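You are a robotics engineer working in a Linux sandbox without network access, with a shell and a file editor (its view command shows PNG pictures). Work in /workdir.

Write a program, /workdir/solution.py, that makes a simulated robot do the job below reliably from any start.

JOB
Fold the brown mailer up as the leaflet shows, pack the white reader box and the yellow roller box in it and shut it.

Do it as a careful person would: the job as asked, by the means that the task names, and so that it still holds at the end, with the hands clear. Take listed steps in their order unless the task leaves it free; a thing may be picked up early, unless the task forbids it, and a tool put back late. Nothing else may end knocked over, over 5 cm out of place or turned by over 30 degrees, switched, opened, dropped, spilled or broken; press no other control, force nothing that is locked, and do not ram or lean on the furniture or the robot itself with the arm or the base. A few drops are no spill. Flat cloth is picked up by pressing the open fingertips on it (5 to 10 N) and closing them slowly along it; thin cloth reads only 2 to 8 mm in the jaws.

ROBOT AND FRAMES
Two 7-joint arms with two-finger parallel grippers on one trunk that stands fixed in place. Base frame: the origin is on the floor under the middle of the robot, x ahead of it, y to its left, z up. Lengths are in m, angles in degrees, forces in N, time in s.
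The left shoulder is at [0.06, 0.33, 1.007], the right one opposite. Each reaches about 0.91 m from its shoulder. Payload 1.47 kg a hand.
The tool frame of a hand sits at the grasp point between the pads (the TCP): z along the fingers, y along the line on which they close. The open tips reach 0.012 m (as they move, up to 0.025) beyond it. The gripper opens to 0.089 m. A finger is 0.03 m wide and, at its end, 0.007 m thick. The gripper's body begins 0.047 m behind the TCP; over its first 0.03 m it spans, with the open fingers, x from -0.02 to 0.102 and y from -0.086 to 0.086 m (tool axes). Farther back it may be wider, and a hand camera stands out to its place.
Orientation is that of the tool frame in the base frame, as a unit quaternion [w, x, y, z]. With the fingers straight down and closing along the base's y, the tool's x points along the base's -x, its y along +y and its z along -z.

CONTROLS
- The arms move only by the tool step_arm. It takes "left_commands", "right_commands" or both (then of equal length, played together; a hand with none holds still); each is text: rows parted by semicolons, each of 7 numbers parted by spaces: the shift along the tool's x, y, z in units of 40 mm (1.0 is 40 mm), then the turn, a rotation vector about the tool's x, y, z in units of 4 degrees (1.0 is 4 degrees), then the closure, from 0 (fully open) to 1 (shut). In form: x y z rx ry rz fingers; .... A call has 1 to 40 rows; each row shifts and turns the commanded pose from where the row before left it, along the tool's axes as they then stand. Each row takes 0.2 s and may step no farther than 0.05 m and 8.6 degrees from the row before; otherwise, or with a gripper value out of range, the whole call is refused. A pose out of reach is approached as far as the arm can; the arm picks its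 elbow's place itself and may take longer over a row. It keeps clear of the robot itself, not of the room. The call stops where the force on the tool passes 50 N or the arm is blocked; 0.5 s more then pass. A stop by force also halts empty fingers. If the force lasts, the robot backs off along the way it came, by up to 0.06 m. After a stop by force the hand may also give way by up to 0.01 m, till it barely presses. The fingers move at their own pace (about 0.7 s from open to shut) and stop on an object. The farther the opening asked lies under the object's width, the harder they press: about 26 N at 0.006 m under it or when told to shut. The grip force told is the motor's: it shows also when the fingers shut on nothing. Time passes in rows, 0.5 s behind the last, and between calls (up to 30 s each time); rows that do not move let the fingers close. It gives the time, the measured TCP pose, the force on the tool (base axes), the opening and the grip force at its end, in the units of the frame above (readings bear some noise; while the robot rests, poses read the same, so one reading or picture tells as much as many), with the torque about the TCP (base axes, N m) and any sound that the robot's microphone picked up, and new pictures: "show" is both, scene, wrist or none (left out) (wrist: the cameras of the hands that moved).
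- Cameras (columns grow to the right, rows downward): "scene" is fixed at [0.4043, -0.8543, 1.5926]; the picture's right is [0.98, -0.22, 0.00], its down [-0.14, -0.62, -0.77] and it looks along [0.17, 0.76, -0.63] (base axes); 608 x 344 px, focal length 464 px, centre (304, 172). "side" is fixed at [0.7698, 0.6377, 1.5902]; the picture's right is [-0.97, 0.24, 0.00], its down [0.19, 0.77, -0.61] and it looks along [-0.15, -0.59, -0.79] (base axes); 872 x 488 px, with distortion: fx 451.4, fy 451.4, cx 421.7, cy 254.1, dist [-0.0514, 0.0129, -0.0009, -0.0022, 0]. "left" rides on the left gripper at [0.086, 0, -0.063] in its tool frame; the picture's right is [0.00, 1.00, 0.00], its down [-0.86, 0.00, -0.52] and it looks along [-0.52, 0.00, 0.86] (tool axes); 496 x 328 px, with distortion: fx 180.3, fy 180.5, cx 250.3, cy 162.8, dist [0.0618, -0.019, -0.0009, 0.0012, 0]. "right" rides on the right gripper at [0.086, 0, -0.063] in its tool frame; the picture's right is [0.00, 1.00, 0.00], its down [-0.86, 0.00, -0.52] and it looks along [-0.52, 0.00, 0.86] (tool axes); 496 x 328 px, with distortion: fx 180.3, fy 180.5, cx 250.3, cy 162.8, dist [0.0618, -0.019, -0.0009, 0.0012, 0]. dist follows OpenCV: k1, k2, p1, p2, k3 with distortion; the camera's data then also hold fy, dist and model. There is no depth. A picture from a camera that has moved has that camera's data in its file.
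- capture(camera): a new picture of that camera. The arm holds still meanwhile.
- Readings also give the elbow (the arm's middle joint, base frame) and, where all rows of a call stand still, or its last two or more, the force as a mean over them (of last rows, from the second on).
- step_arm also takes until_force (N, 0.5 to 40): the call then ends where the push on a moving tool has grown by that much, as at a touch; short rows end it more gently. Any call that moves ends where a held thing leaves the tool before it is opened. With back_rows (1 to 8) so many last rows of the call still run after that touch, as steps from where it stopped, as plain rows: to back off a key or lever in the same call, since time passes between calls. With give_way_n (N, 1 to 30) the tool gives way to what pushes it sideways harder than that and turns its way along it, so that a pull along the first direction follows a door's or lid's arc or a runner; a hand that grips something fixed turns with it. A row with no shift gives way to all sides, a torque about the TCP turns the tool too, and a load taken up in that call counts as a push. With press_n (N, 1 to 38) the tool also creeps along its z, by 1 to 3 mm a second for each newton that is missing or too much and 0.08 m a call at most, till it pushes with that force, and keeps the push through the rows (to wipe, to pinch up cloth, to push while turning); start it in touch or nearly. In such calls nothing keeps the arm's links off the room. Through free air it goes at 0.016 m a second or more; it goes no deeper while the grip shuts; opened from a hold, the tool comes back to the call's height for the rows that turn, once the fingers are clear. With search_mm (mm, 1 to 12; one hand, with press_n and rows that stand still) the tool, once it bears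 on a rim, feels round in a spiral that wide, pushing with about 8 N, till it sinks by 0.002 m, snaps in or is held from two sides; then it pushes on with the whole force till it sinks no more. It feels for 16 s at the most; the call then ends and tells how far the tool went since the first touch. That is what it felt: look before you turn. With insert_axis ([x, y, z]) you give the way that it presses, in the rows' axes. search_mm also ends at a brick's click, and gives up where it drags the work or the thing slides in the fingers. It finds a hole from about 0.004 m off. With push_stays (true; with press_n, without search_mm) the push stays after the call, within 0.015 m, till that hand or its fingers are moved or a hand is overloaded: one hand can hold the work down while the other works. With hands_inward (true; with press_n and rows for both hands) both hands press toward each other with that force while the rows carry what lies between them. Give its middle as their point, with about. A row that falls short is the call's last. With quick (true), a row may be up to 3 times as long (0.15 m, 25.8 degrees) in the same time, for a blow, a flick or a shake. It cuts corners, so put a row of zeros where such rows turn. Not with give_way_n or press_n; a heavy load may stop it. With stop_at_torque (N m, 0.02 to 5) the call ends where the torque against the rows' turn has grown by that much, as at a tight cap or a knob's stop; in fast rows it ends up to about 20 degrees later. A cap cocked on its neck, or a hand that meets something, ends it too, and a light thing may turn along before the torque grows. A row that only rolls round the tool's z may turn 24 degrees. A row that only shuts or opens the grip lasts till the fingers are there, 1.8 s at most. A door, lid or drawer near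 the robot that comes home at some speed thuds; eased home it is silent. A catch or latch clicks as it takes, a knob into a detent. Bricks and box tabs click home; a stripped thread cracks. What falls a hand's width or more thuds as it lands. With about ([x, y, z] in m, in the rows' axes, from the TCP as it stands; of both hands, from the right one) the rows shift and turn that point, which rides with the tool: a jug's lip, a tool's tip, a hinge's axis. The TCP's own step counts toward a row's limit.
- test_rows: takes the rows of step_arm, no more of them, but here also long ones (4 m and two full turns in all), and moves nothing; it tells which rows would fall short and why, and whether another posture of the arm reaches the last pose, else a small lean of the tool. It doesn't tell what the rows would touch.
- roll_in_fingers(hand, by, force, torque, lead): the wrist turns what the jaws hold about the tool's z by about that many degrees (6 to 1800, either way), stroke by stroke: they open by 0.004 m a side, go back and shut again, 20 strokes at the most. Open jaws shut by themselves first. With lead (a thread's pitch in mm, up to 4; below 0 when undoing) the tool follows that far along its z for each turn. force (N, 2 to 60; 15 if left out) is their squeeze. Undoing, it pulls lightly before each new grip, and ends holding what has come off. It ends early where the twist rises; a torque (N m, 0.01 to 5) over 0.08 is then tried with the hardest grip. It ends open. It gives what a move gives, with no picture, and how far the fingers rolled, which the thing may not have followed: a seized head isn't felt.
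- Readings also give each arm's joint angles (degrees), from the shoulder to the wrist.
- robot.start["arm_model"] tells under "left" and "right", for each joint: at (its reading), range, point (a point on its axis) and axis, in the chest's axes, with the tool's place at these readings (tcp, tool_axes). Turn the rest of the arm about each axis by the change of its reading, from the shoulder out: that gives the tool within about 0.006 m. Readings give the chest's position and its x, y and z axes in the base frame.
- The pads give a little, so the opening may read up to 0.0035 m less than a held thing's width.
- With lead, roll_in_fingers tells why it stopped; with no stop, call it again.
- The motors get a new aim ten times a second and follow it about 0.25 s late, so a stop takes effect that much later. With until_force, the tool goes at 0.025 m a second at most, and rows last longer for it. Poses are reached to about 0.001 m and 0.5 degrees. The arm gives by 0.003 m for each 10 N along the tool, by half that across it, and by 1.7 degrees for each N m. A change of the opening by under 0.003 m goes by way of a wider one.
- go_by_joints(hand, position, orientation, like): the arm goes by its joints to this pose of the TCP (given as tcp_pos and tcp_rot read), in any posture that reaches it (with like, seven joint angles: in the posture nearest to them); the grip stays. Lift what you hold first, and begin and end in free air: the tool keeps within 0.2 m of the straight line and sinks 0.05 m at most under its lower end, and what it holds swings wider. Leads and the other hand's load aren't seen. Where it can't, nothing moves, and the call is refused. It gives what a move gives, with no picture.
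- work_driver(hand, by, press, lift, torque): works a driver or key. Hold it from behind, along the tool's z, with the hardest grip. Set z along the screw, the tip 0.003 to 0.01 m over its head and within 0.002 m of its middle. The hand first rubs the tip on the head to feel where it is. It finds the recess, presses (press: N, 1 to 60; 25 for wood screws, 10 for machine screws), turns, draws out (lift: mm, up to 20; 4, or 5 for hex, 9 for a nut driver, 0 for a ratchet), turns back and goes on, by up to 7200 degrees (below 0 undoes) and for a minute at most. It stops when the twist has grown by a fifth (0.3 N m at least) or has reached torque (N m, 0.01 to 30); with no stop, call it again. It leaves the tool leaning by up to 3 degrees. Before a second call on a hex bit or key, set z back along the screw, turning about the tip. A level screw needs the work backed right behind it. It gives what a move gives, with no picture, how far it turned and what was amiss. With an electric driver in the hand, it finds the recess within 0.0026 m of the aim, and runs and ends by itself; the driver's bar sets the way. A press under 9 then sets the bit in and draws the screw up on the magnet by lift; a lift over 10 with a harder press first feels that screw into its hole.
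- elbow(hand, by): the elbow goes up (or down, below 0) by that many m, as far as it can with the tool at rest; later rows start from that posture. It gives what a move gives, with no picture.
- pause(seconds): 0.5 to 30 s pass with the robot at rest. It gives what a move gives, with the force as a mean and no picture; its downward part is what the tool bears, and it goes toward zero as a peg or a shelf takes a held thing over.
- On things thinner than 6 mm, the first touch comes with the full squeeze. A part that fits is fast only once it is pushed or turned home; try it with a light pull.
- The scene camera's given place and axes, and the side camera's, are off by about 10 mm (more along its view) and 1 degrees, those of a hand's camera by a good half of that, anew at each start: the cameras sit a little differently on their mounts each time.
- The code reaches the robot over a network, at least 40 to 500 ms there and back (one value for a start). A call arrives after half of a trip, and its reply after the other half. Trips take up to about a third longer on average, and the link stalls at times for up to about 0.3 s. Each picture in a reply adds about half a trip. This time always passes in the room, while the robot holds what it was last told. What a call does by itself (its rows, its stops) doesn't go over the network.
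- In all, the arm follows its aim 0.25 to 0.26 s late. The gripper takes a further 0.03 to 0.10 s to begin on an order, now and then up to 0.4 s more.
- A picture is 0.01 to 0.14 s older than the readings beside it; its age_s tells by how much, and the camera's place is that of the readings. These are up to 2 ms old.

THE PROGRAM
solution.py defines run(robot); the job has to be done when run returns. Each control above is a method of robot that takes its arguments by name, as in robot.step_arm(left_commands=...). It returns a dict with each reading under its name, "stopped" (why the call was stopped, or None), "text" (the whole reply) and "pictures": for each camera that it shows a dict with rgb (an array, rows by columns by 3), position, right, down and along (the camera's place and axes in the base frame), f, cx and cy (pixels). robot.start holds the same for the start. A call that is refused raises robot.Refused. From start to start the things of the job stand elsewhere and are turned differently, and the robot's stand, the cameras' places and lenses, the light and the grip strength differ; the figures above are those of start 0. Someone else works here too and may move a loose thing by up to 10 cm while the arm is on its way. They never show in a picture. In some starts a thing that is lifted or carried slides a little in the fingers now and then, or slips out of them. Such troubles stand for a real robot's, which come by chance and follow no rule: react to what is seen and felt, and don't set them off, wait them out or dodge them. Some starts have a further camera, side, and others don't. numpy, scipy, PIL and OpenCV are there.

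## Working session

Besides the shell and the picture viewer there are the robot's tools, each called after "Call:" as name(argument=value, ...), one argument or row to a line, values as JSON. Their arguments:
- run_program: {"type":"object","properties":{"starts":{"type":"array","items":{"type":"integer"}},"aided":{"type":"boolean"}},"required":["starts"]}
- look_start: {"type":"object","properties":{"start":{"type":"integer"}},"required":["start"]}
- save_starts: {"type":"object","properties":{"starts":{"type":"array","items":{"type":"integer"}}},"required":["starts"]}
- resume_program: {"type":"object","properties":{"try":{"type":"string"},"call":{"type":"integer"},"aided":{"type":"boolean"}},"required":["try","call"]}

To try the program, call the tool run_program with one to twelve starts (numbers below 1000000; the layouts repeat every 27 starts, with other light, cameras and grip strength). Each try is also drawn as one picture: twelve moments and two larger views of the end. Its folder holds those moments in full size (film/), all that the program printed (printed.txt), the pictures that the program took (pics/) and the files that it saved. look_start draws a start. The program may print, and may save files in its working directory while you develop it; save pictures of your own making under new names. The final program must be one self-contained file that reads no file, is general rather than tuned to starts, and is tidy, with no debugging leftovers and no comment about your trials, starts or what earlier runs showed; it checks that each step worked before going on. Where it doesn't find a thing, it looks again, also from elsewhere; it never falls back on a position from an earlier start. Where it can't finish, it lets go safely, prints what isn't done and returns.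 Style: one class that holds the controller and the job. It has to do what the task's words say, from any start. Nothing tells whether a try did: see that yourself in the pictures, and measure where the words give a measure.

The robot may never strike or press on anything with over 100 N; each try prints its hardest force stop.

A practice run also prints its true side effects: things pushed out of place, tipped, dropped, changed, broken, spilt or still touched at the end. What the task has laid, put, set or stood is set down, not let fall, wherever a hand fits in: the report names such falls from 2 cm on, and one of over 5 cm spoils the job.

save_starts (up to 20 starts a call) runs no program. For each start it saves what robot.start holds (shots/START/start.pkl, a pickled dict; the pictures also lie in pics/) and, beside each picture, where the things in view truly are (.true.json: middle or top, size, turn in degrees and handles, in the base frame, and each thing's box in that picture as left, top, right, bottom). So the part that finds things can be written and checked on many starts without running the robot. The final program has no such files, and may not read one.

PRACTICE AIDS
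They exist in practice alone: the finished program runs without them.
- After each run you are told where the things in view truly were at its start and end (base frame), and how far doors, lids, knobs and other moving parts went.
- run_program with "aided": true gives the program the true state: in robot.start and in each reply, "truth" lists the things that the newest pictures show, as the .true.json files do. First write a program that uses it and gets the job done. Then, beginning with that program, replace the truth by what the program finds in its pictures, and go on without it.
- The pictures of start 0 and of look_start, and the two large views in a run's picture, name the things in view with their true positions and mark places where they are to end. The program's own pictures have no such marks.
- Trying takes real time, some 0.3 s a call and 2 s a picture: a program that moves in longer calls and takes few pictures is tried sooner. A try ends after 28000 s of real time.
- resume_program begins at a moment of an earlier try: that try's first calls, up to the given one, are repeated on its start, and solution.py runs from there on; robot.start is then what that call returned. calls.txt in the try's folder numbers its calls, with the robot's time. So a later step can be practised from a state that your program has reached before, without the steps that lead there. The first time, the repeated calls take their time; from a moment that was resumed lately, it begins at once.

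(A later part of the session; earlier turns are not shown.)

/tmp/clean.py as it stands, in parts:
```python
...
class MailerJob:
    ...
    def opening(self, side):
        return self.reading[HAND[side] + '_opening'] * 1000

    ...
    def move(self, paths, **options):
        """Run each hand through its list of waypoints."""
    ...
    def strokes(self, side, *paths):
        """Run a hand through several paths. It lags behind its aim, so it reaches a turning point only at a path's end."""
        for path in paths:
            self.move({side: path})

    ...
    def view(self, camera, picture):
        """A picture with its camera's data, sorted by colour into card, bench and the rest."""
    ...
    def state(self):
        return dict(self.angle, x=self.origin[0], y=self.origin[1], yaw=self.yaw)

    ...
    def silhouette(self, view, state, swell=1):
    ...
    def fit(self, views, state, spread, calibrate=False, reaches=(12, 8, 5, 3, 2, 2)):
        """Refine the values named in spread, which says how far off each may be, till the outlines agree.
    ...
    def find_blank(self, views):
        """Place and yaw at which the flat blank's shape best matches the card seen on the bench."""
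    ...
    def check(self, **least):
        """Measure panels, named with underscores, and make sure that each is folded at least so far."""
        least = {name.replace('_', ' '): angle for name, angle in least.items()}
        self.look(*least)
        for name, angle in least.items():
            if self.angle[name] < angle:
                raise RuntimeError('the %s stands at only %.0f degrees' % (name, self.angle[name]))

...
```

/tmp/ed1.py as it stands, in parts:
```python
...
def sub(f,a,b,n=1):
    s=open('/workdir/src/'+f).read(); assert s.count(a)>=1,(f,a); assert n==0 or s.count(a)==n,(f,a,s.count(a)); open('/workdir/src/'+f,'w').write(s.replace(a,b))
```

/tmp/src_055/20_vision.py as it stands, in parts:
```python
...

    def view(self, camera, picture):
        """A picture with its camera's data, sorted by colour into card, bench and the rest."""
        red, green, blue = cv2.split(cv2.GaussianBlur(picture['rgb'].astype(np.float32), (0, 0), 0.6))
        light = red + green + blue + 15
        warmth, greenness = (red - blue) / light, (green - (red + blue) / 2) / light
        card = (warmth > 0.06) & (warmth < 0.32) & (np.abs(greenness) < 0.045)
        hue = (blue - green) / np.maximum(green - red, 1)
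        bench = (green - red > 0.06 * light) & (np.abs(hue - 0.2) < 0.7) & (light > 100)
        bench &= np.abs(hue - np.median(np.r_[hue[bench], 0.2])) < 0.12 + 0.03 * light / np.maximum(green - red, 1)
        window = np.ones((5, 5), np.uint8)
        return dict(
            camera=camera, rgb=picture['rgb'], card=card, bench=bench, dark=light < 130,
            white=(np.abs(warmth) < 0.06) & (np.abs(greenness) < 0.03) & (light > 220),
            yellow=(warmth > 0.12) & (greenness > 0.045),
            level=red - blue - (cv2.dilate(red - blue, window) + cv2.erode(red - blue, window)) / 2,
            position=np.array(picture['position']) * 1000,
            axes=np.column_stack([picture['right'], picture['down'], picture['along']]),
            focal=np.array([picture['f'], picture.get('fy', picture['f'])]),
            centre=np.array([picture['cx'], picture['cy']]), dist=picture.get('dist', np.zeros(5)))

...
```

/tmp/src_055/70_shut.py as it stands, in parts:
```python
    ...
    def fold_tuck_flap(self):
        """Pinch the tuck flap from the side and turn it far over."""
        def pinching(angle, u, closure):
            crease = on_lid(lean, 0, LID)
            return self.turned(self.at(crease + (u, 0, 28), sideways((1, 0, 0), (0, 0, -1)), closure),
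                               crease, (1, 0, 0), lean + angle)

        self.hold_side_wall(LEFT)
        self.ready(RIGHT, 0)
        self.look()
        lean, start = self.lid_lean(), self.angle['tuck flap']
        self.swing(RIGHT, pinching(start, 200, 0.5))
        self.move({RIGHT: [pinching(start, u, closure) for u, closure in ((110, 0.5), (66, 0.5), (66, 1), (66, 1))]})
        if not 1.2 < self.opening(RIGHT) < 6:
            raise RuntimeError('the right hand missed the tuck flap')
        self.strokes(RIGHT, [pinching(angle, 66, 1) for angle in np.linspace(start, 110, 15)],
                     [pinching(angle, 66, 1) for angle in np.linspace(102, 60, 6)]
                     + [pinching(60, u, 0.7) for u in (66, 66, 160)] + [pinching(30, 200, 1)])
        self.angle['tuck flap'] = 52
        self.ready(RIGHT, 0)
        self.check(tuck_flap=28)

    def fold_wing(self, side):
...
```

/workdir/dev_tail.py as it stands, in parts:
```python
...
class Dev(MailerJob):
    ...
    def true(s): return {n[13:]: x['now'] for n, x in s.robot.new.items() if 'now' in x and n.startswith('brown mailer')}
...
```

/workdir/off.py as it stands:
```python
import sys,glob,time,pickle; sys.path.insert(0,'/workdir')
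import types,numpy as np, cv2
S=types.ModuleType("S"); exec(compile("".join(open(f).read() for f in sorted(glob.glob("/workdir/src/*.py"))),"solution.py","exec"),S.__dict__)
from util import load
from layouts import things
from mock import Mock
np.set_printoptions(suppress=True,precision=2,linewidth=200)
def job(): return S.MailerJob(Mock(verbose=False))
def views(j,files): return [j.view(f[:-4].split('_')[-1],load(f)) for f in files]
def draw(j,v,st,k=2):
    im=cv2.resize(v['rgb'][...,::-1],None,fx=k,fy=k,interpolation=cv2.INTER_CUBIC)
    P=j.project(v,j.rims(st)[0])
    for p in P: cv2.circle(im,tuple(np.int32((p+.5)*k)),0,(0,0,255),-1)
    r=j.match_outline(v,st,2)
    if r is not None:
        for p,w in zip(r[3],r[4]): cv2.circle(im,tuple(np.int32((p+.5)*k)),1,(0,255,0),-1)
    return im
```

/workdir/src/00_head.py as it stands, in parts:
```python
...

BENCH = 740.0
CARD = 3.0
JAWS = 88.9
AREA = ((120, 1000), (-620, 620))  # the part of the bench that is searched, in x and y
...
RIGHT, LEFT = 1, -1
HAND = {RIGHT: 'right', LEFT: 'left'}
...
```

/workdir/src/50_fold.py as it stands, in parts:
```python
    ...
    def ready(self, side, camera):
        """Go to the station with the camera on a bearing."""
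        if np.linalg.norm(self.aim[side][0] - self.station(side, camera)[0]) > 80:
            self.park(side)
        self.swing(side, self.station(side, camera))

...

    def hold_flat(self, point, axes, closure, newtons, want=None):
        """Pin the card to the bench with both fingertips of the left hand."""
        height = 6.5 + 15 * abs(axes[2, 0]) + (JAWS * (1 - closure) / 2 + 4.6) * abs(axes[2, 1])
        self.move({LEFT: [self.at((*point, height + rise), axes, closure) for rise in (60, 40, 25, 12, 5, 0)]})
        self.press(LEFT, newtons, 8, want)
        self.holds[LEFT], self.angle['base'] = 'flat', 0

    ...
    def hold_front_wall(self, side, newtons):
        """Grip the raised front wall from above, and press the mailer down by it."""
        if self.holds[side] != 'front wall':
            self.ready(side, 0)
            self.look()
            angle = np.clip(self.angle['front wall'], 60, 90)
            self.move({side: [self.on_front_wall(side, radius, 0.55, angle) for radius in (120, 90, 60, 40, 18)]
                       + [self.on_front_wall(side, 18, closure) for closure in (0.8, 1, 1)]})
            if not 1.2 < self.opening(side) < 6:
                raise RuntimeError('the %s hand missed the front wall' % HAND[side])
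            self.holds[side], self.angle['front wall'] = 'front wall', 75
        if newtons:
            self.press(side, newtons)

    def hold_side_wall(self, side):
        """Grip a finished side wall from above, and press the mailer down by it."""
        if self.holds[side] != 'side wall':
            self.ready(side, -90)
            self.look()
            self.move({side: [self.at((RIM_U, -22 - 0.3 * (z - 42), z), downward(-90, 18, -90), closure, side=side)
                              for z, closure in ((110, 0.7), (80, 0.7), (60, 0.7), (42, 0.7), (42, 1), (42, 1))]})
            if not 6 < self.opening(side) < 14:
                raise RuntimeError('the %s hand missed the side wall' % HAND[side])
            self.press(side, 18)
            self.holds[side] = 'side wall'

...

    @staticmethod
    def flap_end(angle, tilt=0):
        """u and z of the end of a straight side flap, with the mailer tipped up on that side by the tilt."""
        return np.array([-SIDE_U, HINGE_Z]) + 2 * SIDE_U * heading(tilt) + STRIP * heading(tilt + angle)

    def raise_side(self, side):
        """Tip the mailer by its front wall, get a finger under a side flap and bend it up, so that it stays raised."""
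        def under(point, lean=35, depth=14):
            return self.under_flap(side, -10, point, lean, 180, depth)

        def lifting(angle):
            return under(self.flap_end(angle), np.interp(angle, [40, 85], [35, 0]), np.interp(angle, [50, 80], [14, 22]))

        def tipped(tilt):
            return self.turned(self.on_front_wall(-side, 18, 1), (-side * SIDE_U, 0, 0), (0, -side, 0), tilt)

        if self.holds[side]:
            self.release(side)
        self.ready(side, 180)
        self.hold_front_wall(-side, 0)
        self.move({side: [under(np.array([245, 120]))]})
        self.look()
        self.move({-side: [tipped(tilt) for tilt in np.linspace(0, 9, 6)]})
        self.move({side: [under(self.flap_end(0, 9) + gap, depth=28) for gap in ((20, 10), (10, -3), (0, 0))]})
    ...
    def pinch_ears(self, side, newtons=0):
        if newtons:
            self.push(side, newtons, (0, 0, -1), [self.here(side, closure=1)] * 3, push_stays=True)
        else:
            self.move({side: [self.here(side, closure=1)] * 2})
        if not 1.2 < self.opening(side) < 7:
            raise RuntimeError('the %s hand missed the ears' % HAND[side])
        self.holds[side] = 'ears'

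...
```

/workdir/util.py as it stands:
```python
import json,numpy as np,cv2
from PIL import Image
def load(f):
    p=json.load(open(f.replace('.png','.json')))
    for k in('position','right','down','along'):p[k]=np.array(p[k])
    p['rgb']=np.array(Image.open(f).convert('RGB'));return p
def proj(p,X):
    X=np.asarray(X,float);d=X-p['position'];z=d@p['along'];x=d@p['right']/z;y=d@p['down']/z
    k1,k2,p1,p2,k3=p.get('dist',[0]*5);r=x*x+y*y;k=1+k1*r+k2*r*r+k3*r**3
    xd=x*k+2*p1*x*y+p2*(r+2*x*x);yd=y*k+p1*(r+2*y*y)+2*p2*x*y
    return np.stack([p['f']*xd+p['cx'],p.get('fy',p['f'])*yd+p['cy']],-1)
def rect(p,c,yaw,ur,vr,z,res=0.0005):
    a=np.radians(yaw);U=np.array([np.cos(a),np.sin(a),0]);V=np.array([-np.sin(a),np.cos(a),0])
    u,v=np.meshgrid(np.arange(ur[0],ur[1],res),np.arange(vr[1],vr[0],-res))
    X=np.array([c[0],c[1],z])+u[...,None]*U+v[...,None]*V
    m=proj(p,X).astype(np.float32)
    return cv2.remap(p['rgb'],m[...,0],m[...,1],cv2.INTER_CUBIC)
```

View /tmp/m.png

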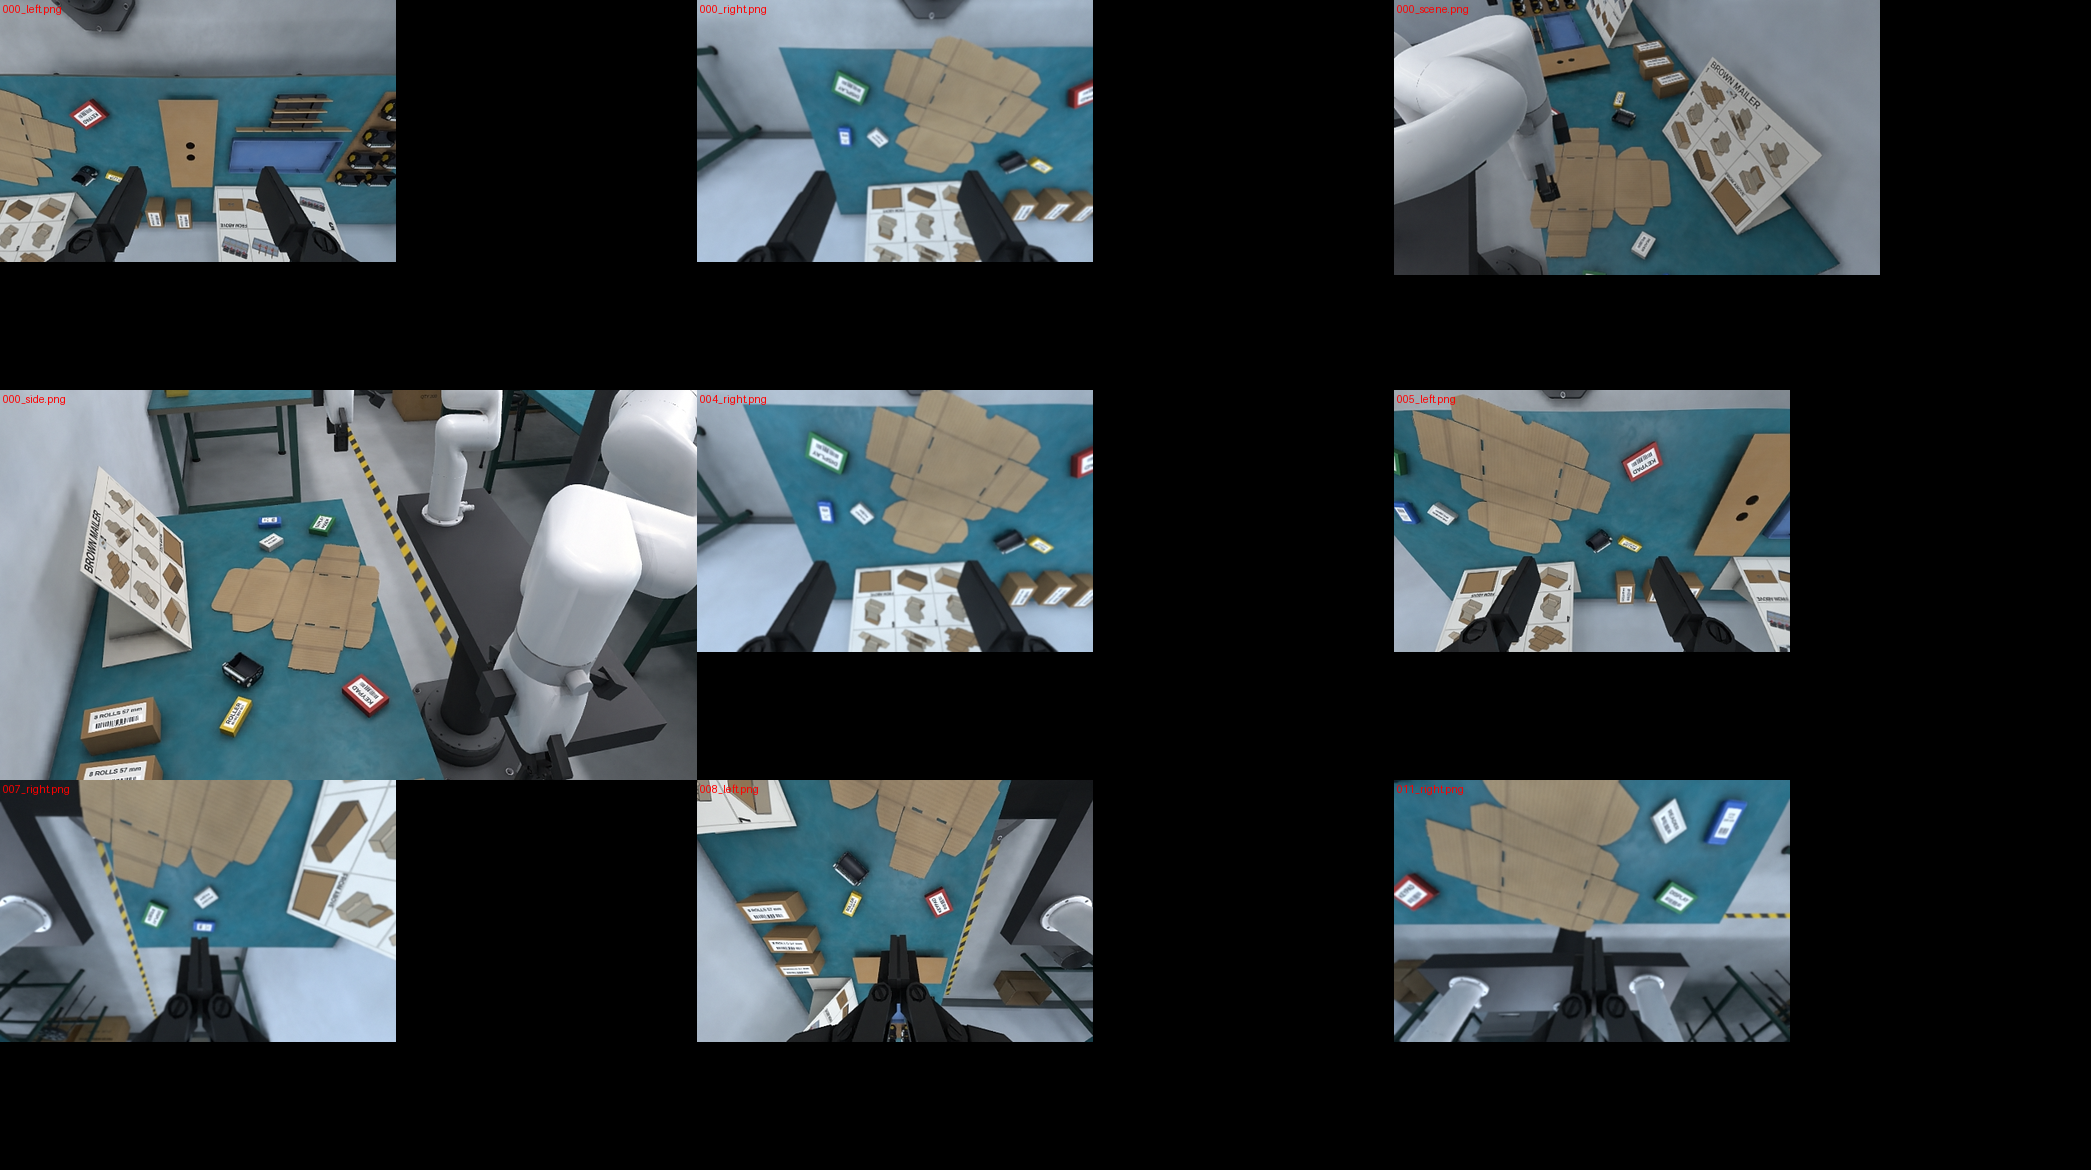

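```bash
cd /workdir && cat > sv.py <<'EOF'
from off import *
d=sys.argv[1]; fs=sorted(f for f in glob.glob('runs/%s/pics/*.png'%d) if '/000_' not in f)[:8]
j=job(); V=views(j,fs); st=j.find_blank(V); print(st and (st['x'],st['y'],st['yaw']))
st,q=j.fit(V,st,dict(x=30,y=30,yaw=10),True,(20,14,10,6,4,3,2,2)); print(st['x'],st['y'],st['yaw'],q,j.mount)
for v in V: print(v['camera'],'%.2f'%j.fit([v],st,dict(x=.01),False,(2,))[1],np.median(v['rgb'][v['card']],0),np.median(v['rgb'][v['bench']],0))
ims=[]
for v in V[:4]:
    im=draw(j,v,st,2); m=np.dstack([v['bench']*255,v['white']*255,v['card']*255]).astype(np.uint8); ims.append(np.hstack([im,cv2.resize(m,None,fx=2,fy=2,interpolation=0)]))
cv2.imwrite('/tmp/m.png',cv2.resize(np.vstack(ims[:2]),None,fx=.75,fy=.75,interpolation=cv2.INTER_AREA))
EOF
python sv.py 063_start41
```

```text
(np.float64(468.0), np.float64(-14.0), -108)
468.68723983916215 -14.585913634212433 -109.60015570967045 0.847053726169844 {'right': array([ 0.49, -4.13,  8.02, -0.54,  0.28,  0.08]), 'left': array([-0.63, -3.62, -4.28, -0.34,  0.1 ,  0.02])}
right 0.64 [151. 138. 116.] [ 52. 114. 138.]
left 1.00 [144. 123.  98.] [ 49. 102. 118.]
right 0.64 [148. 135. 113.] [ 49. 110. 132.]
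left 0.97 [149. 130. 103.] [ 50. 106. 123.]
right 0.66 [147. 134. 113.] [ 51. 110. 133.]
left 0.98 [140. 123.  97.] [ 51. 104. 120.]
right 0.70 [141. 130. 109.] [ 48. 107. 129.]
left 0.98 [134. 118.  95.] [ 46.  95. 110.]
```

View /tmp/m.png

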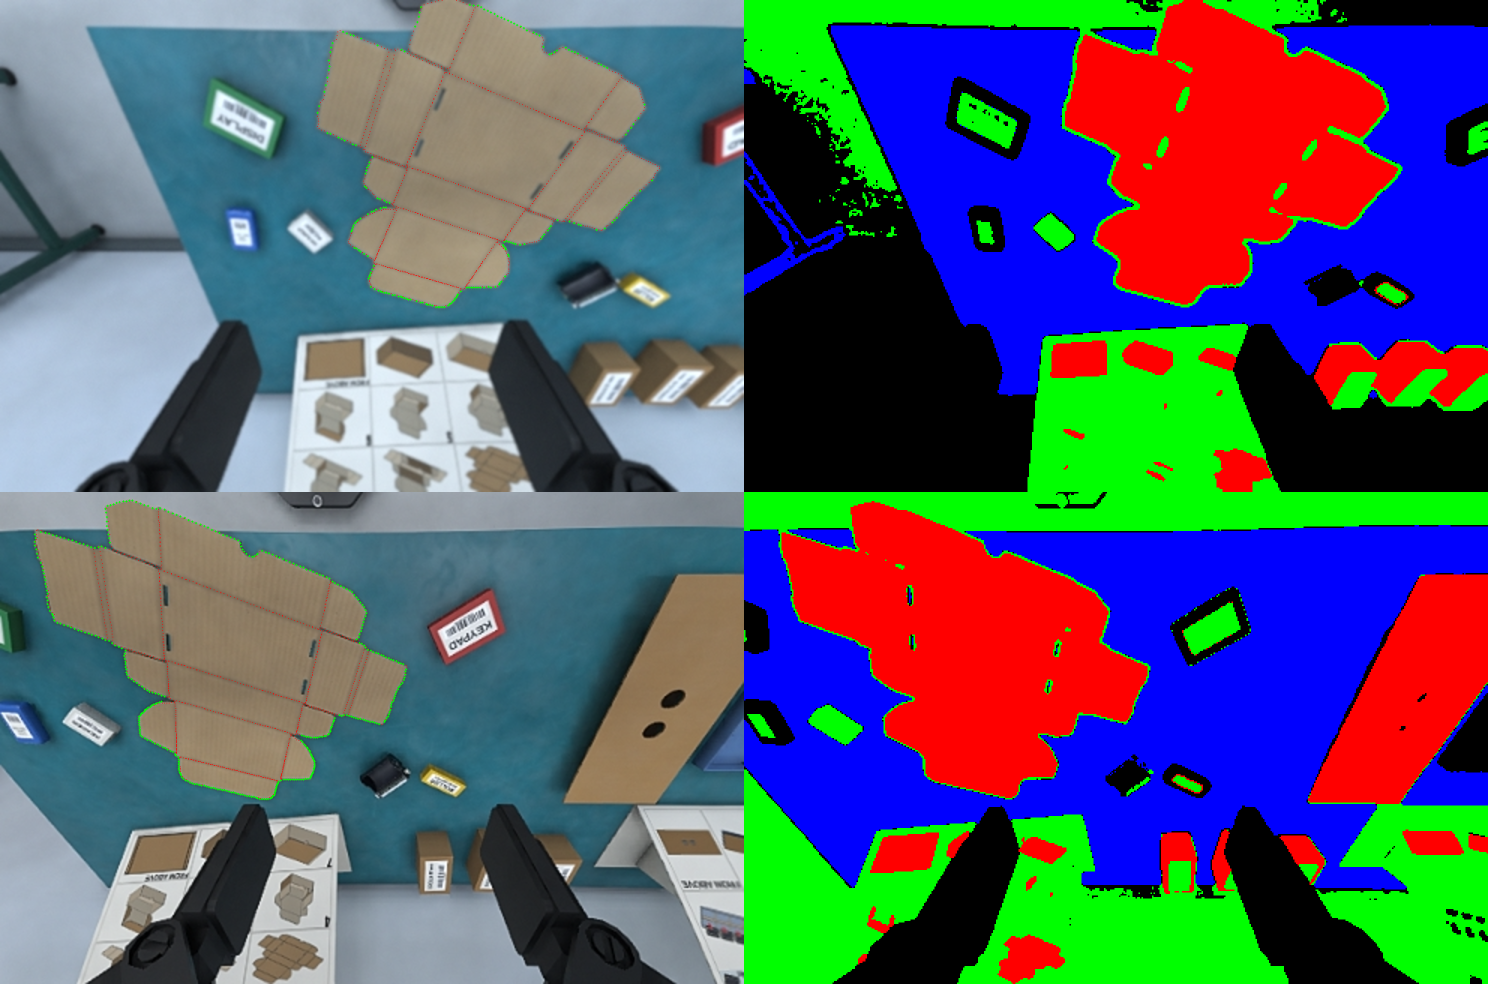

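Call:
save_starts(
  starts=[1000,1001,1002,1003,1004,1005,1006,1007,1008,1009,1010,1011,1012,1013,1014,1015,1016,1017,1018,1019],
)

```text
shots/1000: start.pkl, pics/000_scene.true.json, pics/000_right.true.json, pics/000_left.true.json, pics/000_side.true.json
shots/1001: start.pkl, pics/000_scene.true.json, pics/000_right.true.json, pics/000_left.true.json, pics/000_side.true.json
shots/1002: start.pkl, pics/000_scene.true.json, pics/000_right.true.json, pics/000_left.true.json, pics/000_side.true.json
shots/1003: start.pkl, pics/000_scene.true.json, pics/000_right.true.json, pics/000_left.true.json, pics/000_side.true.json
shots/1004: start.pkl, pics/000_scene.true.json, pics/000_right.true.json, pics/000_left.true.json, pics/000_side.true.json
shots/1005: start.pkl, pics/000_scene.true.json, pics/000_right.true.json, pics/000_left.true.json, pics/000_side.true.json
shots/1006: start.pkl, pics/000_scene.true.json, pics/000_right.true.json, pics/000_left.true.json, pics/000_side.true.json
shots/1007: start.pkl, pics/000_scene.true.json, pics/000_right.true.json, pics/000_left.true.json, pics/000_side.true.json
shots/1008: start.pkl, pics/000_scene.true.json, pics/000_right.true.json, pics/000_left.true.json, pics/000_side.true.json
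shots/1009: start.pkl, pics/000_scene.true.json, pics/000_right.true.json, pics/000_left.true.json, pics/000_side.true.json
shots/1010: start.pkl, pics/000_scene.true.json, pics/000_right.true.json, pics/000_left.true.json, pics/000_side.true.json
shots/1011: start.pkl, pics/000_scene.true.json, pics/000_right.true.json, pics/000_left.true.json, pics/000_side.true.json
shots/1012: start.pkl, pics/000_scene.true.json, pics/000_right.true.json, pics/000_left.true.json, pics/000_side.true.json
shots/1013: start.pkl, pics/000_scene.true.json, pics/000_right.true.json, pics/000_left.true.json, pics/000_side.true.json
shots/1014: start.pkl, pics/000_scene.true.json, pics/000_right.true.json, pics/000_left.true.json, pics/000_side.true.json
shots/1015: start.pkl, pics/000_scene.true.json, pics/000_right.true.json, pics/000_left.true.json, pics/000_side.true.json
shots/1016: start.pkl, pics/000_scene.true.json, pics/000_right.true.json, pics/000_left.true.json, pics/000_side.true.json
shots/1017: start.pkl, pics/000_scene.true.json, pics/000_right.true.json, pics/000_left.true.json, pics/000_side.true.json
shots/1018: start.pkl, pics/000_scene.true.json, pics/000_right.true.json, pics/000_left.true.json, pics/000_side.true.json
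shots/1019: start.pkl, pics/000_scene.true.json, pics/000_right.true.json, pics/000_left.true.json, pics/000_side.true.json
```

Call:
save_starts(
  starts=[1020,1021,1022,1023,1024,1025,1026,1027,1028,1029,1030,1031,1032,1033,1034,1035,1036,1037,1038,1039],
)

```text
shots/1020: start.pkl, pics/000_scene.true.json, pics/000_right.true.json, pics/000_left.true.json, pics/000_side.true.json
shots/1021: start.pkl, pics/000_scene.true.json, pics/000_right.true.json, pics/000_left.true.json, pics/000_side.true.json
shots/1022: start.pkl, pics/000_scene.true.json, pics/000_right.true.json, pics/000_left.true.json, pics/000_side.true.json
shots/1023: start.pkl, pics/000_scene.true.json, pics/000_right.true.json, pics/000_left.true.json, pics/000_side.true.json
shots/1024: start.pkl, pics/000_scene.true.json, pics/000_right.true.json, pics/000_left.true.json, pics/000_side.true.json
shots/1025: start.pkl, pics/000_scene.true.json, pics/000_right.true.json, pics/000_left.true.json, pics/000_side.true.json
shots/1026: start.pkl, pics/000_scene.true.json, pics/000_right.true.json, pics/000_left.true.json, pics/000_side.true.json
shots/1027: start.pkl, pics/000_scene.true.json, pics/000_right.true.json, pics/000_left.true.json, pics/000_side.true.json
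shots/1028: start.pkl, pics/000_scene.true.json, pics/000_right.true.json, pics/000_left.true.json, pics/000_side.true.json
shots/1029: start.pkl, pics/000_scene.true.json, pics/000_right.true.json, pics/000_left.true.json, pics/000_side.true.json
shots/1030: start.pkl, pics/000_scene.true.json, pics/000_right.true.json, pics/000_left.true.json, pics/000_side.true.json
shots/1031: start.pkl, pics/000_scene.true.json, pics/000_right.true.json, pics/000_left.true.json, pics/000_side.true.json
shots/1032: start.pkl, pics/000_scene.true.json, pics/000_right.true.json, pics/000_left.true.json, pics/000_side.true.json
shots/1033: start.pkl, pics/000_scene.true.json, pics/000_right.true.json, pics/000_left.true.json, pics/000_side.true.json
shots/1034: start.pkl, pics/000_scene.true.json, pics/000_right.true.json, pics/000_left.true.json, pics/000_side.true.json
shots/1035: start.pkl, pics/000_scene.true.json, pics/000_right.true.json, pics/000_left.true.json, pics/000_side.true.json
shots/1036: start.pkl, pics/000_scene.true.json, pics/000_right.true.json, pics/000_left.true.json, pics/000_side.true.json
shots/1037: start.pkl, pics/000_scene.true.json, pics/000_right.true.json, pics/000_left.true.json, pics/000_side.true.json
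shots/1038: start.pkl, pics/000_scene.true.json, pics/000_right.true.json, pics/000_left.true.json, pics/000_side.true.json
shots/1039: start.pkl, pics/000_scene.true.json, pics/000_right.true.json, pics/000_left.true.json, pics/000_side.true.json
```

```bash
cd /workdir; ls shots | wc -l; cat > col.py <<'EOF'
from off import *
j=job(); R=[]
for f in sorted(glob.glob('shots/*/pics/000_right.png')+glob.glob('shots/*/pics/000_left.png')+glob.glob('runs/063_start41/pics/000_[rl]*.png')):
    p=load(f); im=cv2.GaussianBlur(p['rgb'].astype(np.float32),(0,0),.6); r,g,b=cv2.split(im); L=r+g+b+15
    v=j.view('right',p); be=cv2.erode(v['bench'].astype(np.uint8),np.ones((5,5)))>0
    n=int(f.split('/')[1].split('start')[-1])
    try: T=[t for t in __import__('json').load(open(f[:-4]+'.true.json'))['things'] if t['name']=='brown mailer']
    except Exception as e: T=[]
    if not T or be.sum()<2000: continue
    st=dict(j.state(),x=T[0]['centre'][0]*1000,y=T[0]['centre'][1]*1000,yaw=T[0]['yaw'])
    m=(cv2.erode(j.silhouette(v,st),np.ones((9,9)))>0)&(L>200)
    if m.sum()<500: continue
    R.append((n,*np.median(im[be],0),*np.median(im[m],0)))
R=np.array(R); np.save('/tmp/col.npy',R); B,C=R[:,1:4],R[:,4:7]
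def ch(c): L=c.sum(1)+15; return np.c_[(c[:,0]-c[:,2])/L,(c[:,1]-(c[:,0]+c[:,2])/2)/L,L]
np.set_printoptions(precision=3)
def show(n,x): print(n,np.percentile(x,[0,5,50,95,100],axis=0).T)
print(len(R)); show('bench',B); show('card',ch(C)); show('benchch',ch(B))
ref=np.median(B,0); g=ref/B; show('gain',g/g[:,1:2]); show('card norm',ch(C*g))
for pw in (.5,.75):
  G=(g/g[:,1:2])**pw*g[:,1:2]; show('card norm%.2f'%pw,ch(C*G))
EOF
python col.py
```

```text
67
119
bench [[ 39.908  44.96   58.47   74.371  80.851]
 [ 84.114  97.113 119.713 148.867 163.882]
 [ 96.106 108.858 132.766 164.576 182.88 ]]
card [[  0.072   0.098   0.123   0.155   0.193]
 [  0.001   0.003   0.012   0.02    0.026]
 [347.292 368.56  452.17  547.829 590.487]]
benchch [[ -0.266  -0.257  -0.229  -0.194  -0.164]
 [  0.056   0.064   0.075   0.086   0.102]
 [237.328 265.543 326.111 396.669 442.477]]
gain [[0.896 0.938 1.007 1.067 1.101]
 [1.    1.    1.    1.    1.   ]
 [0.921 0.945 1.002 1.064 1.138]]
card norm [[  0.098   0.107   0.125   0.146   0.15 ]
 [ -0.001   0.002   0.01    0.021   0.03 ]
 [379.255 402.801 451.49  505.185 526.421]]
card norm0.50 [[  0.085   0.107   0.126   0.143   0.158]
 [  0.003   0.005   0.011   0.018   0.028]
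 [380.941 401.354 453.428 504.301 529.498]]
card norm0.75 [[  0.092   0.109   0.125   0.14    0.147]
 [  0.002   0.005   0.01    0.02    0.029]
 [380.084 402.041 453.09  504.515 527.926]]
```

```bash
cd /workdir && cat ev.py; cat lk.py; grep -h "LOOK fold_tuck" runs/06[13]*/log.txt | cut -c1-140
```

```text
"""ev.py RUN... : replay all looks, print the doubtful ones"""
from lk import *
j=job()
for run in sys.argv[1:]:
    E=[]
    for L in looks(run):
        if len(L['files'])<2: continue
        t0=time.time(); j,V,ok=replay(L,j); m=L['m']; st=j.state()
        e=(j.axes.T@(j.origin-np.array(m['centre'])*1000))[:2] if m else np.zeros(2); ey=S.wrap(j.yaw-m['yaw']) if m else 0
        bad={n:(round(st[n]),round(L['T'][n])) for n in L['folded'] if n in L['T'] and abs(st[n]-L['T'][n])>3}
        if m: E.append([*e,ey,j.q])
        if not ok or j.q<.8 or abs(e).max()>2.4 or abs(ey)>1.3 or bad: print(run,L['clock'],L['where'],ok,'q%.2f n%d'%(j.q,j.n),np.round(e,1),'%.1f'%ey,bad,'%.1fs'%(time.time()-t0),flush=True)
    print(run,len(E),'mean',np.mean(E,0),'sd',np.std(E,0))
"""offline replay of looks: looks(run) -> list of (clock, where, before, after, T, m, folded, mount, files)"""
from off import *
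import re
def looks(run):
    d='/workdir/runs/'+run
    calls=[(int(l.split()[0]),float(l.split()[1]),l.split()[3]) for l in open(d+'/calls.txt') if l[0].isdigit()]
    W=[l.split()[1] for l in open(d+'/log.txt') if l.startswith('  LOOK')]
    caps=list(zip([t for n,t,k in calls if k=='capture'],sorted(g for g in glob.glob(d+'/pics/*.png') if '/000_' not in g)))
    fs=sorted(glob.glob(d+'/look_*.pkl')); out=[]; seen={}
    for f in fs:
        before,after,T,m,fo,mount,clock=pickle.load(open(f,'rb'))
        files=[g for t,g in caps if t>clock+.01][:2]
        out.append(dict(clock=clock,before=before,after=after,T=T,m=m,folded=fo,mount=mount,files=files))
    ws=[]; t=0
    for l in open(d+'/log.txt'):
        mm=re.match(r'\s*([\d.]+) ',l)
        if mm: t=float(mm[1])
        if l.startswith('  LOOK'): seen[round(t,1)]=l.split()[1].split(':')[0]
    for o in out: o['where']=seen.get(round(o['clock'],1),'?')
    return out
def replay(L,j=None):
    j=j or job(); j.mount=dict(L['mount']); j.adopt(L['before']); V=views(j,L['files']); j.shots=lambda *a:V
    if not hasattr(j,'of'):
        j.of=j.fit
        def fit(*a,**k): r=j.of(*a,**k); j.n+=1; j.q,j.last=max((j.q,j.last),(r[1],r[0]),key=lambda x:x[0]); return r
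        j.fit=fit
    j.q=0; j.n=0; j.last=None
    try: j.look(*L['folded']); ok=True
    except RuntimeError: ok=False
    return j,V,ok
if __name__=='__main__':
    rows=[]
    for a in sys.argv[1:]:
        run,t=a.split('@'); L=min(looks(run),key=lambda l:abs(l['clock']-float(t)))
        j,V,ok=replay(L); print(L['where'],L['clock'],ok,j.q,L['files'][0][-13:],{k:(round(v),round(L['T'].get(k,-99))) for k,v in j.last.items() if k in L['T'] and abs(v-L['T'][k])>2})
        rows.append(np.hstack([draw(j,v,j.last) for v in V]))
    im=np.vstack(rows); cv2.imwrite('v/a.png',cv2.resize(im,None,fx=.75,fy=.75,interpolation=cv2.INTER_AREA))
  LOOK fold_tuck_flap:1443 q0.87 err [-0.5 -0.9] -0.2 at 491 84 -93.2 tilt 0 lid-2/-0 riw95/98 lwt85/82 liw95/99
  LOOK fold_tuck_flap:1454 q0.94 err [-0.6 -0.6] -0.2 at 491 84 -93.2 tilt 0 *tf42/55 riw95/98 lwt85/82 liw95/99
  LOOK fold_tuck_flap:1443 q0.94 err [0.4 0.7] -0.5 at 483 -12 -92.5 tilt 0 lid-2/-0 lwt85/82 liw95/99
  LOOK fold_tuck_flap:1454 q0.97 err [-0.4  0.2] -0.4 at 483 -13 -92.4 tilt 0 bw90/88 lid-1/2 *tf48/55 lwt85/82 liw95/99
  LOOK fold_tuck_flap:1443 q0.94 err [0.9 0.2] -0.2 at 460 53 -95.2 tilt 0 lid-2/-0 riw95/97 lwt85/82 liw95/99
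  LOOK fold_tuck_flap:1454 q0.95 err [0.8 0.7] -0.1 at 461 53 -95.1 tilt 0 lid-1/1 *tf42/56 riw95/97 llw-2/1 lwt85/82 liw95/98
  LOOK fold_tuck_flap:1443 q0.92 err [ 0.4 -0.5] -0.4 at 512 107 -95.4 tilt 0 rwt85/83 llw-1/1 lwt85/82 liw95/98
  LOOK fold_tuck_flap:1454 q0.96 err [ 0.6 -0.2] 0.7 at 513 106 -95.3 tilt 0 *tf42/53 llw-1/1 lwt85/82 liw95/98
  LOOK fold_tuck_flap:1450 q0.89 err [0.4 0.2] -0.1 at 469 90 -91.1 tilt 0 llw-2/0 lwt85/81 liw95/100
  LOOK fold_tuck_flap:1461 q0.93 err [0.8 0.8] -0.1 at 470 89 -91.1 tilt 0 *tf48/55 lwt85/81 liw95/100
  LOOK fold_tuck_flap:1450 q0.90 err [-0.2  0.6] -0.5 at 472 64 259.5 tilt 0 lwt85/81 liw95/99
  LOOK fold_tuck_flap:1461 q0.94 err [-0.2  0.9] -0.2 at 472 64 259.8 tilt 0 *tf20/54 lwt85/81 liw95/99
  LOOK fold_tuck_flap:1450 q0.94 err [-0.5  0.8] -0.0 at 472 63 260.0 tilt 0 tf20/54 lwt85/82 liw95/99
  LOOK fold_tuck_flap:1461 q0.94 err [0.  0.2] 0.0 at 472 63 260.0 tilt 0 *tf25/57 lwt85/82 liw95/99
  LOOK fold_tuck_flap:1450 q0.95 err [-0.   0.2] 0.0 at 472 62 260.0 tilt 0 tf25/57 lwt85/82 liw95/98
  LOOK fold_tuck_flap:1461 q0.94 err [-0.1  0.4] -0.0 at 472 62 260.0 tilt 0 *tf26/59 lwt85/82 liw95/98
  LOOK fold_tuck_flap:1450 q0.88 err [0.9 0.8] -0.1 at 483 39 -94.1 tilt 0 bw89/87 lid-2/0 lwt85/83 liw95/97
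  LOOK fold_tuck_flap:1461 q0.92 err [1.4 0.9] 0.1 at 483 39 -93.9 tilt 0 *tf48/55 lwt85/83 liw95/97
  LOOK fold_tuck_flap:1450 q0.88 err [-0.4  1. ] 0.0 at 453 71 -93.0 tilt 0 bw90/88 rwt85/82 lwt85/81 liw95/99
  LOOK fold_tuck_flap:1461 q0.95 err [-0.   0.7] 0.0 at 453 71 -93.0 tilt 0 *tf42/55 riw95/97 llw-2/1 lwt85/81 liw95/99
  LOOK fold_tuck_flap:1450 q0.90 err [1.1 1.6] 0.0 at 455 -30 -90.0 tilt 0 bw89/87 lid-2/0 riw95/88 lwt85/93 liw95/87
  LOOK fold_tuck_flap:1461 q0.91 err [0.3 0.9] 0.3 at 455 -30 -89.7 tilt 0 *tf48/54 riw95/88 lwt85/93 liw95/87
  LOOK fold_tuck_flap:1450 q0.94 err [0.6 1. ] -0.0 at 504 54 -101.0 tilt 0 bw91/89 lid-2/0 lwt85/81 liw95/99
  LOOK fold_tuck_flap:1461 q0.94 err [1.  0.1] 0.2 at 504 54 -100.8 tilt 0 bw91/88 lid-2/1 *tf20/54 lwt85/81 liw95/99
  LOOK fold_tuck_flap:1450 q0.92 err [0.8 0.9] 0.3 at 505 52 -100.7 tilt 0 tf19/54 lwt85/81 liw95/99
  LOOK fold_tuck_flap:1461 q0.94 err [1.  0.1] -0.2 at 506 53 -100.2 tilt 0 *tf23/57 lwt85/82 liw95/98
  LOOK fold_tuck_flap:1450 q0.93 err [1.1 0.9] -0.2 at 507 51 -100.2 tilt 0 tf23/57 lwt85/82 liw95/98
  LOOK fold_tuck_flap:1461 q0.95 err [1. 1.] -0.2 at 507 51 -100.2 tilt 0 *tf25/59 lwt85/82 liw95/98
  LOOK fold_tuck_flap:1450 q0.89 err [-0.1  0.8] 0.1 at 516 100 -94.9 tilt 0 rwt85/82 lwt85/81 liw95/99
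  LOOK fold_tuck_flap:1461 q0.95 err [0.8 1. ] 0.1 at 516 99 -94.9 tilt 0 bw91/89 *tf36/54 riw95/98 lwt85/81 liw95/99
```

```bash
cd /workdir && cat > /tmp/e.py <<'EOF'
exec(open('/tmp/ed1.py').read())
sub('20_vision.py', '''    def view(self, camera, picture):
        """A picture with its camera's data, sorted by colour into card, bench and the rest."""
        red, green, blue = cv2.split(cv2.GaussianBlur(picture['rgb'].astype(np.float32), (0, 0), 0.6))
        light = red + green + blue + 15
        warmth, greenness = (red - blue) / light, (green - (red + blue) / 2) / light
        card = (warmth > 0.06) & (warmth < 0.32) & (np.abs(greenness) < 0.045)
        hue = (blue - green) / np.maximum(green - red, 1)
        bench = (green - red > 0.06 * light) & (np.abs(hue - 0.2) < 0.7) & (light > 100)
        bench &= np.abs(hue - np.median(np.r_[hue[bench], 0.2])) < 0.12 + 0.03 * light / np.maximum(green - red, 1)
        window = np.ones((5, 5), np.uint8)
        return dict(
            camera=camera, rgb=picture['rgb'], card=card, bench=bench, dark=light < 130,
''', '''    @staticmethod
    def bench_pixels(image):
        red, green, blue = cv2.split(image)
        light, depth = red + green + blue + 15, np.maximum(green - red, 1)
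        hue = (blue - green) / depth
        teal = (depth > 0.06 * light) & (np.abs(hue - 0.2) < 0.7) & (light > 100)
        return teal & (np.abs(hue - np.median(np.r_[hue[teal], 0.2])) < 0.12 + 0.03 * light / depth)

    def view(self, camera, picture):
        """A picture with its camera's data, sorted by colour into card, bench and the rest.

        The bench's known colour tells the camera's brightness and colour cast, most of which is taken out."""
        image = cv2.GaussianBlur(picture['rgb'].astype(np.float32), (0, 0), 0.6)
        cast = np.median(np.vstack([image[self.bench_pixels(image)] / BENCH_COLOUR, np.ones((1000, 3))]), 0)
        image /= cast ** 0.75
        red, green, blue = cv2.split(image)
        light = red + green + blue + 15
        warmth, greenness = (red - blue) / light, (green - (red + blue) / 2) / light
        window = np.ones((5, 5), np.uint8)
        return dict(
            camera=camera, bench=self.bench_pixels(image), dark=light < 130,
            card=(warmth > 0.05) & (warmth < 0.32) & (np.abs(greenness) < 0.045),
''')
sub('00_head.py', "BENCH = 740.0\n", "BENCH = 740.0\nBENCH_COLOUR = (58, 120, 133)\n")
sub('70_shut.py', '''        if not 1.2 < self.opening(RIGHT) < 6:
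            raise RuntimeError('the right hand missed the tuck flap')
        self.strokes(RIGHT, [pinching(angle, 66, 1) for angle in np.linspace(start, 110, 15)],
                     [pinching(angle, 66, 1) for angle in np.linspace(102, 60, 6)]
                     + [pinching(60, u, 0.7) for u in (66, 66, 160)] + [pinching(30, 200, 1)])
        self.angle['tuck flap'] = 52
        self.ready(RIGHT, 0)
        self.check(tuck_flap=28)
''', '''        self.check_grip(RIGHT, 'tuck flap')
        self.move({RIGHT: [pinching(angle, 66, 1) for angle in np.linspace(start, 110, 15)]})
        self.check_grip(RIGHT, 'tuck flap')
        self.move({RIGHT: [pinching(angle, 66, 1) for angle in np.linspace(102, 60, 6)]
                   + [pinching(60, u, 0.7) for u in (66, 66, 160)] + [pinching(30, 200, 1)]})
        self.angle['tuck flap'] = 54
        self.ready(RIGHT, 0)
''')
sub('50_fold.py', '''            if not 1.2 < self.opening(side) < 6:
                raise RuntimeError('the %s hand missed the front wall' % HAND[side])
''', '''            self.check_grip(side, 'front wall')
''')
sub('50_fold.py', '''            if not 6 < self.opening(side) < 14:
                raise RuntimeError('the %s hand missed the side wall' % HAND[side])
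''', '''            self.check_grip(side, 'side wall', 6, 14)
''')
sub('50_fold.py', '''        if not 1.2 < self.opening(side) < 7:
            raise RuntimeError('the %s hand missed the ears' % HAND[side])
''', '''        self.check_grip(side, 'ears')
''')
sub('50_fold.py', '''    def hold_flat(self''', '''    def check_grip(self, side, what, least=1.2, most=6.5):
        if not least < self.opening(side) < most:
            raise RuntimeError('the %s hand does not hold the %s' % (HAND[side], what))

    def hold_flat(self''')
EOF
python /tmp/e.py
python - <<'EOF'
s=open('/workdir/off.py').read()
s=s.replace("def views(j,files): return [j.view(f[:-4].split('_')[-1],load(f)) for f in files]",
"""AUG=[None]
def views(j,files):
    V=[]
    for f in files:
        p=load(f)
        if AUG[0]: g,b=AUG[0]; im=p['rgb'].astype(np.float32)*g; p['rgb']=np.clip(cv2.GaussianBlur(im.astype(np.float32),(0,0),b) if b else im,0,255).astype(np.uint8)
        V.append(dict(j.view(f[:-4].split('_')[-1],p),rgb=p['rgb']))
    return V""")
open('/workdir/off.py','w').write(s)
EOF
python sv.py 063_start41; nproc; (python ev.py 063_start27 063_start39 063_start42 > /tmp/ev1 &  python ev.py 063_start43 063_start45 063_start53 > /tmp/ev2; wait); cat /tmp/ev1 /tmp/ev2 | cut -c1-150
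```

```text
(np.float64(468.0), np.float64(-14.0), -108)
468.6088166890037 -14.645671395242415 -109.62063513754045 0.9841698841698842 {'right': array([ 0.66, -4.15,  7.94, -0.53,  0.26,  0.08]), 'left': array([-0.59, -3.54, -4.32, -0.33,  0.09,  0.04])}
right 0.99 [151. 139. 117.] [ 52. 114. 138.]
left 1.00 [144. 123.  98.] [ 49. 102. 118.]
right 0.98 [147. 135. 113.] [ 49. 110. 132.]
left 0.97 [149. 130. 103.] [ 50. 106. 123.]
right 0.98 [146. 134. 113.] [ 51. 110. 133.]
left 0.97 [140. 123.  97.] [ 51. 104. 120.]
right 0.97 [141. 130. 109.] [ 48. 107. 129.]
left 0.97 [134. 118.  95.] [ 46.  95. 110.]
2
063_start27 125.0 fold_front_wall True q0.97 n1 [ 0.1 -0.6] -0.4 {'front wall': (0, 72)} 0.3s
063_start27 226.6 fold_ears True q0.92 n1 [ 0.3 -0.3] 0.3 {'right back ear': (78, 75)} 0.5s
063_start27 262.9 fold_ears True q0.88 n1 [0.1 0.1] -0.5 {'left front ear': (78, 75)} 0.5s
063_start27 596.7 fold_tuck_flap True q0.94 n1 [0.9 0.8] -0.1 {'tuck flap': (48, 55)} 0.4s
063_start27 616.0 fold_wing True q0.84 n1 [-1.1 -0.3] -0.0 {'right lid wing': (83, 80)} 0.4s
063_start27 41 mean [-0.23  0.08 -0.05  0.94] sd [0.53 0.52 0.31 0.04]
063_start39 202.1 fold_ears True q0.92 n1 [ 1.1 -0.4] -0.3 {'right back ear': (78, 75)} 0.4s
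063_start39 234.9 fold_ears True q0.92 n1 [-0.7  0. ] -0.3 {'left back ear': (72, 75)} 0.7s
063_start39 597.4 fold_tuck_flap True q0.94 n1 [1.5 0.9] 0.1 {'tuck flap': (48, 55)} 0.3s
063_start39 615.7 fold_wing True q0.91 n1 [-0.3  1. ] 0.1 {'right lid wing': (77, 81)} 0.3s
063_start39 39 mean [0.32 0.5  0.12 0.93] sd [0.63 0.63 0.35 0.04]
063_start42 546.9 fold_tuck_flap True q0.96 n1 [0.  0.8] 0.0 {'tuck flap': (42, 55)} 0.4s
063_start42 565.1 fold_wing True q0.92 n1 [-0.2  0. ] 0.0 {'right lid wing': (76, 80)} 0.3s
063_start42 39 mean [-0.13  0.16 -0.11  0.93] sd [0.49 0.86 0.3  0.04]
063_start43 125.8 fold_back_wall True q0.47 n2 [ 1.  -0.2] -0.4 {} 0.5s
063_start43 207.9 fold_ears True q0.91 n1 [-0.8 -0.2] -0.2 {'left front ear': (78, 75)} 0.5s
063_start43 303.4 square_walls True q0.79 n7 [-2.4  3. ] 0.5 {} 1.2s
063_start43 512.9 fold_tuck_flap True q0.96 n1 [0.2 0.9] 0.3 {'tuck flap': (48, 54)} 0.3s
063_start43 39 mean [0.01 0.41 0.06 0.93] sd [0.6  0.75 0.34 0.08]
063_start45 577.3 fold_tuck_flap True q0.93 n1 [1.  0.1] 0.2 {'tuck flap': (20, 54)} 0.3s
063_start45 608.2 fold_tuck_flap True q0.93 n1 [1.  0.1] -0.2 {'tuck flap': (23, 57)} 0.4s
063_start45 640.1 fold_tuck_flap True q0.94 n1 [0.9 1. ] -0.2 {'tuck flap': (25, 59)} 0.4s
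063_start45 38 mean [ 0.6  -0.2   0.19  0.93] sd [0.6  0.84 0.31 0.04]
063_start53 71.2 fold_front_wall True q0.79 n2 [-0.  0.] 0.2 {} 0.5s
063_start53 99.5 hold_front_wall True q0.59 n2 [-0.1  1. ] 0.8 {} 0.7s
063_start53 128.1 fold_back_wall False q0.46 n2 [-0.8 -0.5] 0.3 {} 0.6s
063_start53 181.8 fold_ears True q0.85 n1 [ 0.2 -0.6] -0.3 {'right front ear': (78, 74), 'right back ear': (78, 75)} 0.5s
063_start53 212.1 fold_ears True q0.98 n1 [-1.1 -1.2] -0.0 {'left back ear': (113, 74)} 0.7s
063_start53 495.6 fold_tuck_flap True q0.95 n1 [0.8 1. ] 0.1 {'tuck flap': (36, 54)} 0.3s
063_start53 38 mean [-0.25 -0.03  0.01  0.91] sd [0.53 0.63 0.31 0.1 ]
```

```bash
cd /workdir && grep -h "LOOK" runs/063_start53/log.txt | sed -n 3,16p | cut -c1-150; grep -h "LOOK fold_front" runs/063_start27/log.txt | cut -c1-120;  python lk.py 063_start53@128.1 063_start43@125.8
```

```text
  LOOK fold_front_wall:959 q0.97 err [-0.1 -0.5] 0.1 at 513 101 -93.9 tilt 0 *fw-0/-0
  LOOK fold_front_wall:963 q0.84 err [-0.6 -0.5] 0.1 at 514 102 -93.9 tilt 0 
  LOOK fold_front_wall:968 q0.96 err [0.1 0.6] 0.1 at 515 101 -93.9 tilt 0 *fw25/25
  LOOK fold_front_wall:976 q0.95 err [0.3 0.1] 0.2 at 514 101 -93.8 tilt 0 *fw72/71 lfe-1/-4
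  LOOK hold_front_wall:909 q0.96 err [ 0.4 -0.6] 0.3 at 513 101 -93.7 tilt 0 
  LOOK start_back_crease:999 q0.92 err [-0.8 -0.5] 0.3 at 515 103 -93.7 tilt 0 *bw18/19
  LOOK fold_back_wall:1019 q0.95 err [0.2 0. ] 0.4 at 515 102 -93.6 tilt 0 fw74/71
  LOOK fold_back_wall:1029 q0.95 err [-0.4 -0.7] 0.2 at 514 102 -93.8 tilt 0 *bw68/
  LOOK hold_front_wall:909 q0.95 err [-0.4 -0.4] 0.3 at 515 102 -93.7 tilt 0 
  LOOK fold_ears:1061 q0.85 err [-0.3  0.1] 0.1 at 514 103 -93.9 tilt 0 
  LOOK fold_ears:1068 q0.89 err [ 0.2 -0.2] -0.1 at 514 103 -94.1 tilt 0 *bw64/63 *rfe78/74 *rbe78/75
  LOOK hold_front_wall:909 q0.91 err [-0.2 -0.3] -0.1 at 513 103 -94.1 tilt 0 rfe78/74 rbe78/75
  LOOK fold_ears:1061 q0.97 err [-0.2 -0.8] -0.1 at 514 103 -94.1 tilt 0 rfe78/74
  LOOK fold_ears:1068 q0.98 err [-1.  -1.1] -0.0 at 514 104 -94.0 tilt 0 *bw65/64 rfe78/74 *lfe77/75 *lbe108/74
  LOOK fold_front_wall:959 q0.97 err [-0.2 -1. ] -0.3 at 471 91 -89.3 tilt 0 *fw-1/-0
  LOOK fold_front_wall:963 q0.83 err [-0.5 -0.9] -0.4 at 471 91 -89.4 tilt 0 
  LOOK fold_front_wall:968 q0.88 err [-0.1 -0.4] -0.5 at 472 91 -89.5 tilt 0 *fw25/26
  LOOK fold_front_wall:976 q0.93 err [-0.2 -0.6] -0.4 at 471 91 -89.4 tilt 0 *fw73/72 rfe-3/-5 lfe-1/-5
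fold_back_wall 128.1 False 0.45604395604395603 /089_left.png {}
fold_back_wall 125.8 True 0.47416413373860183 /090_left.png {}
```

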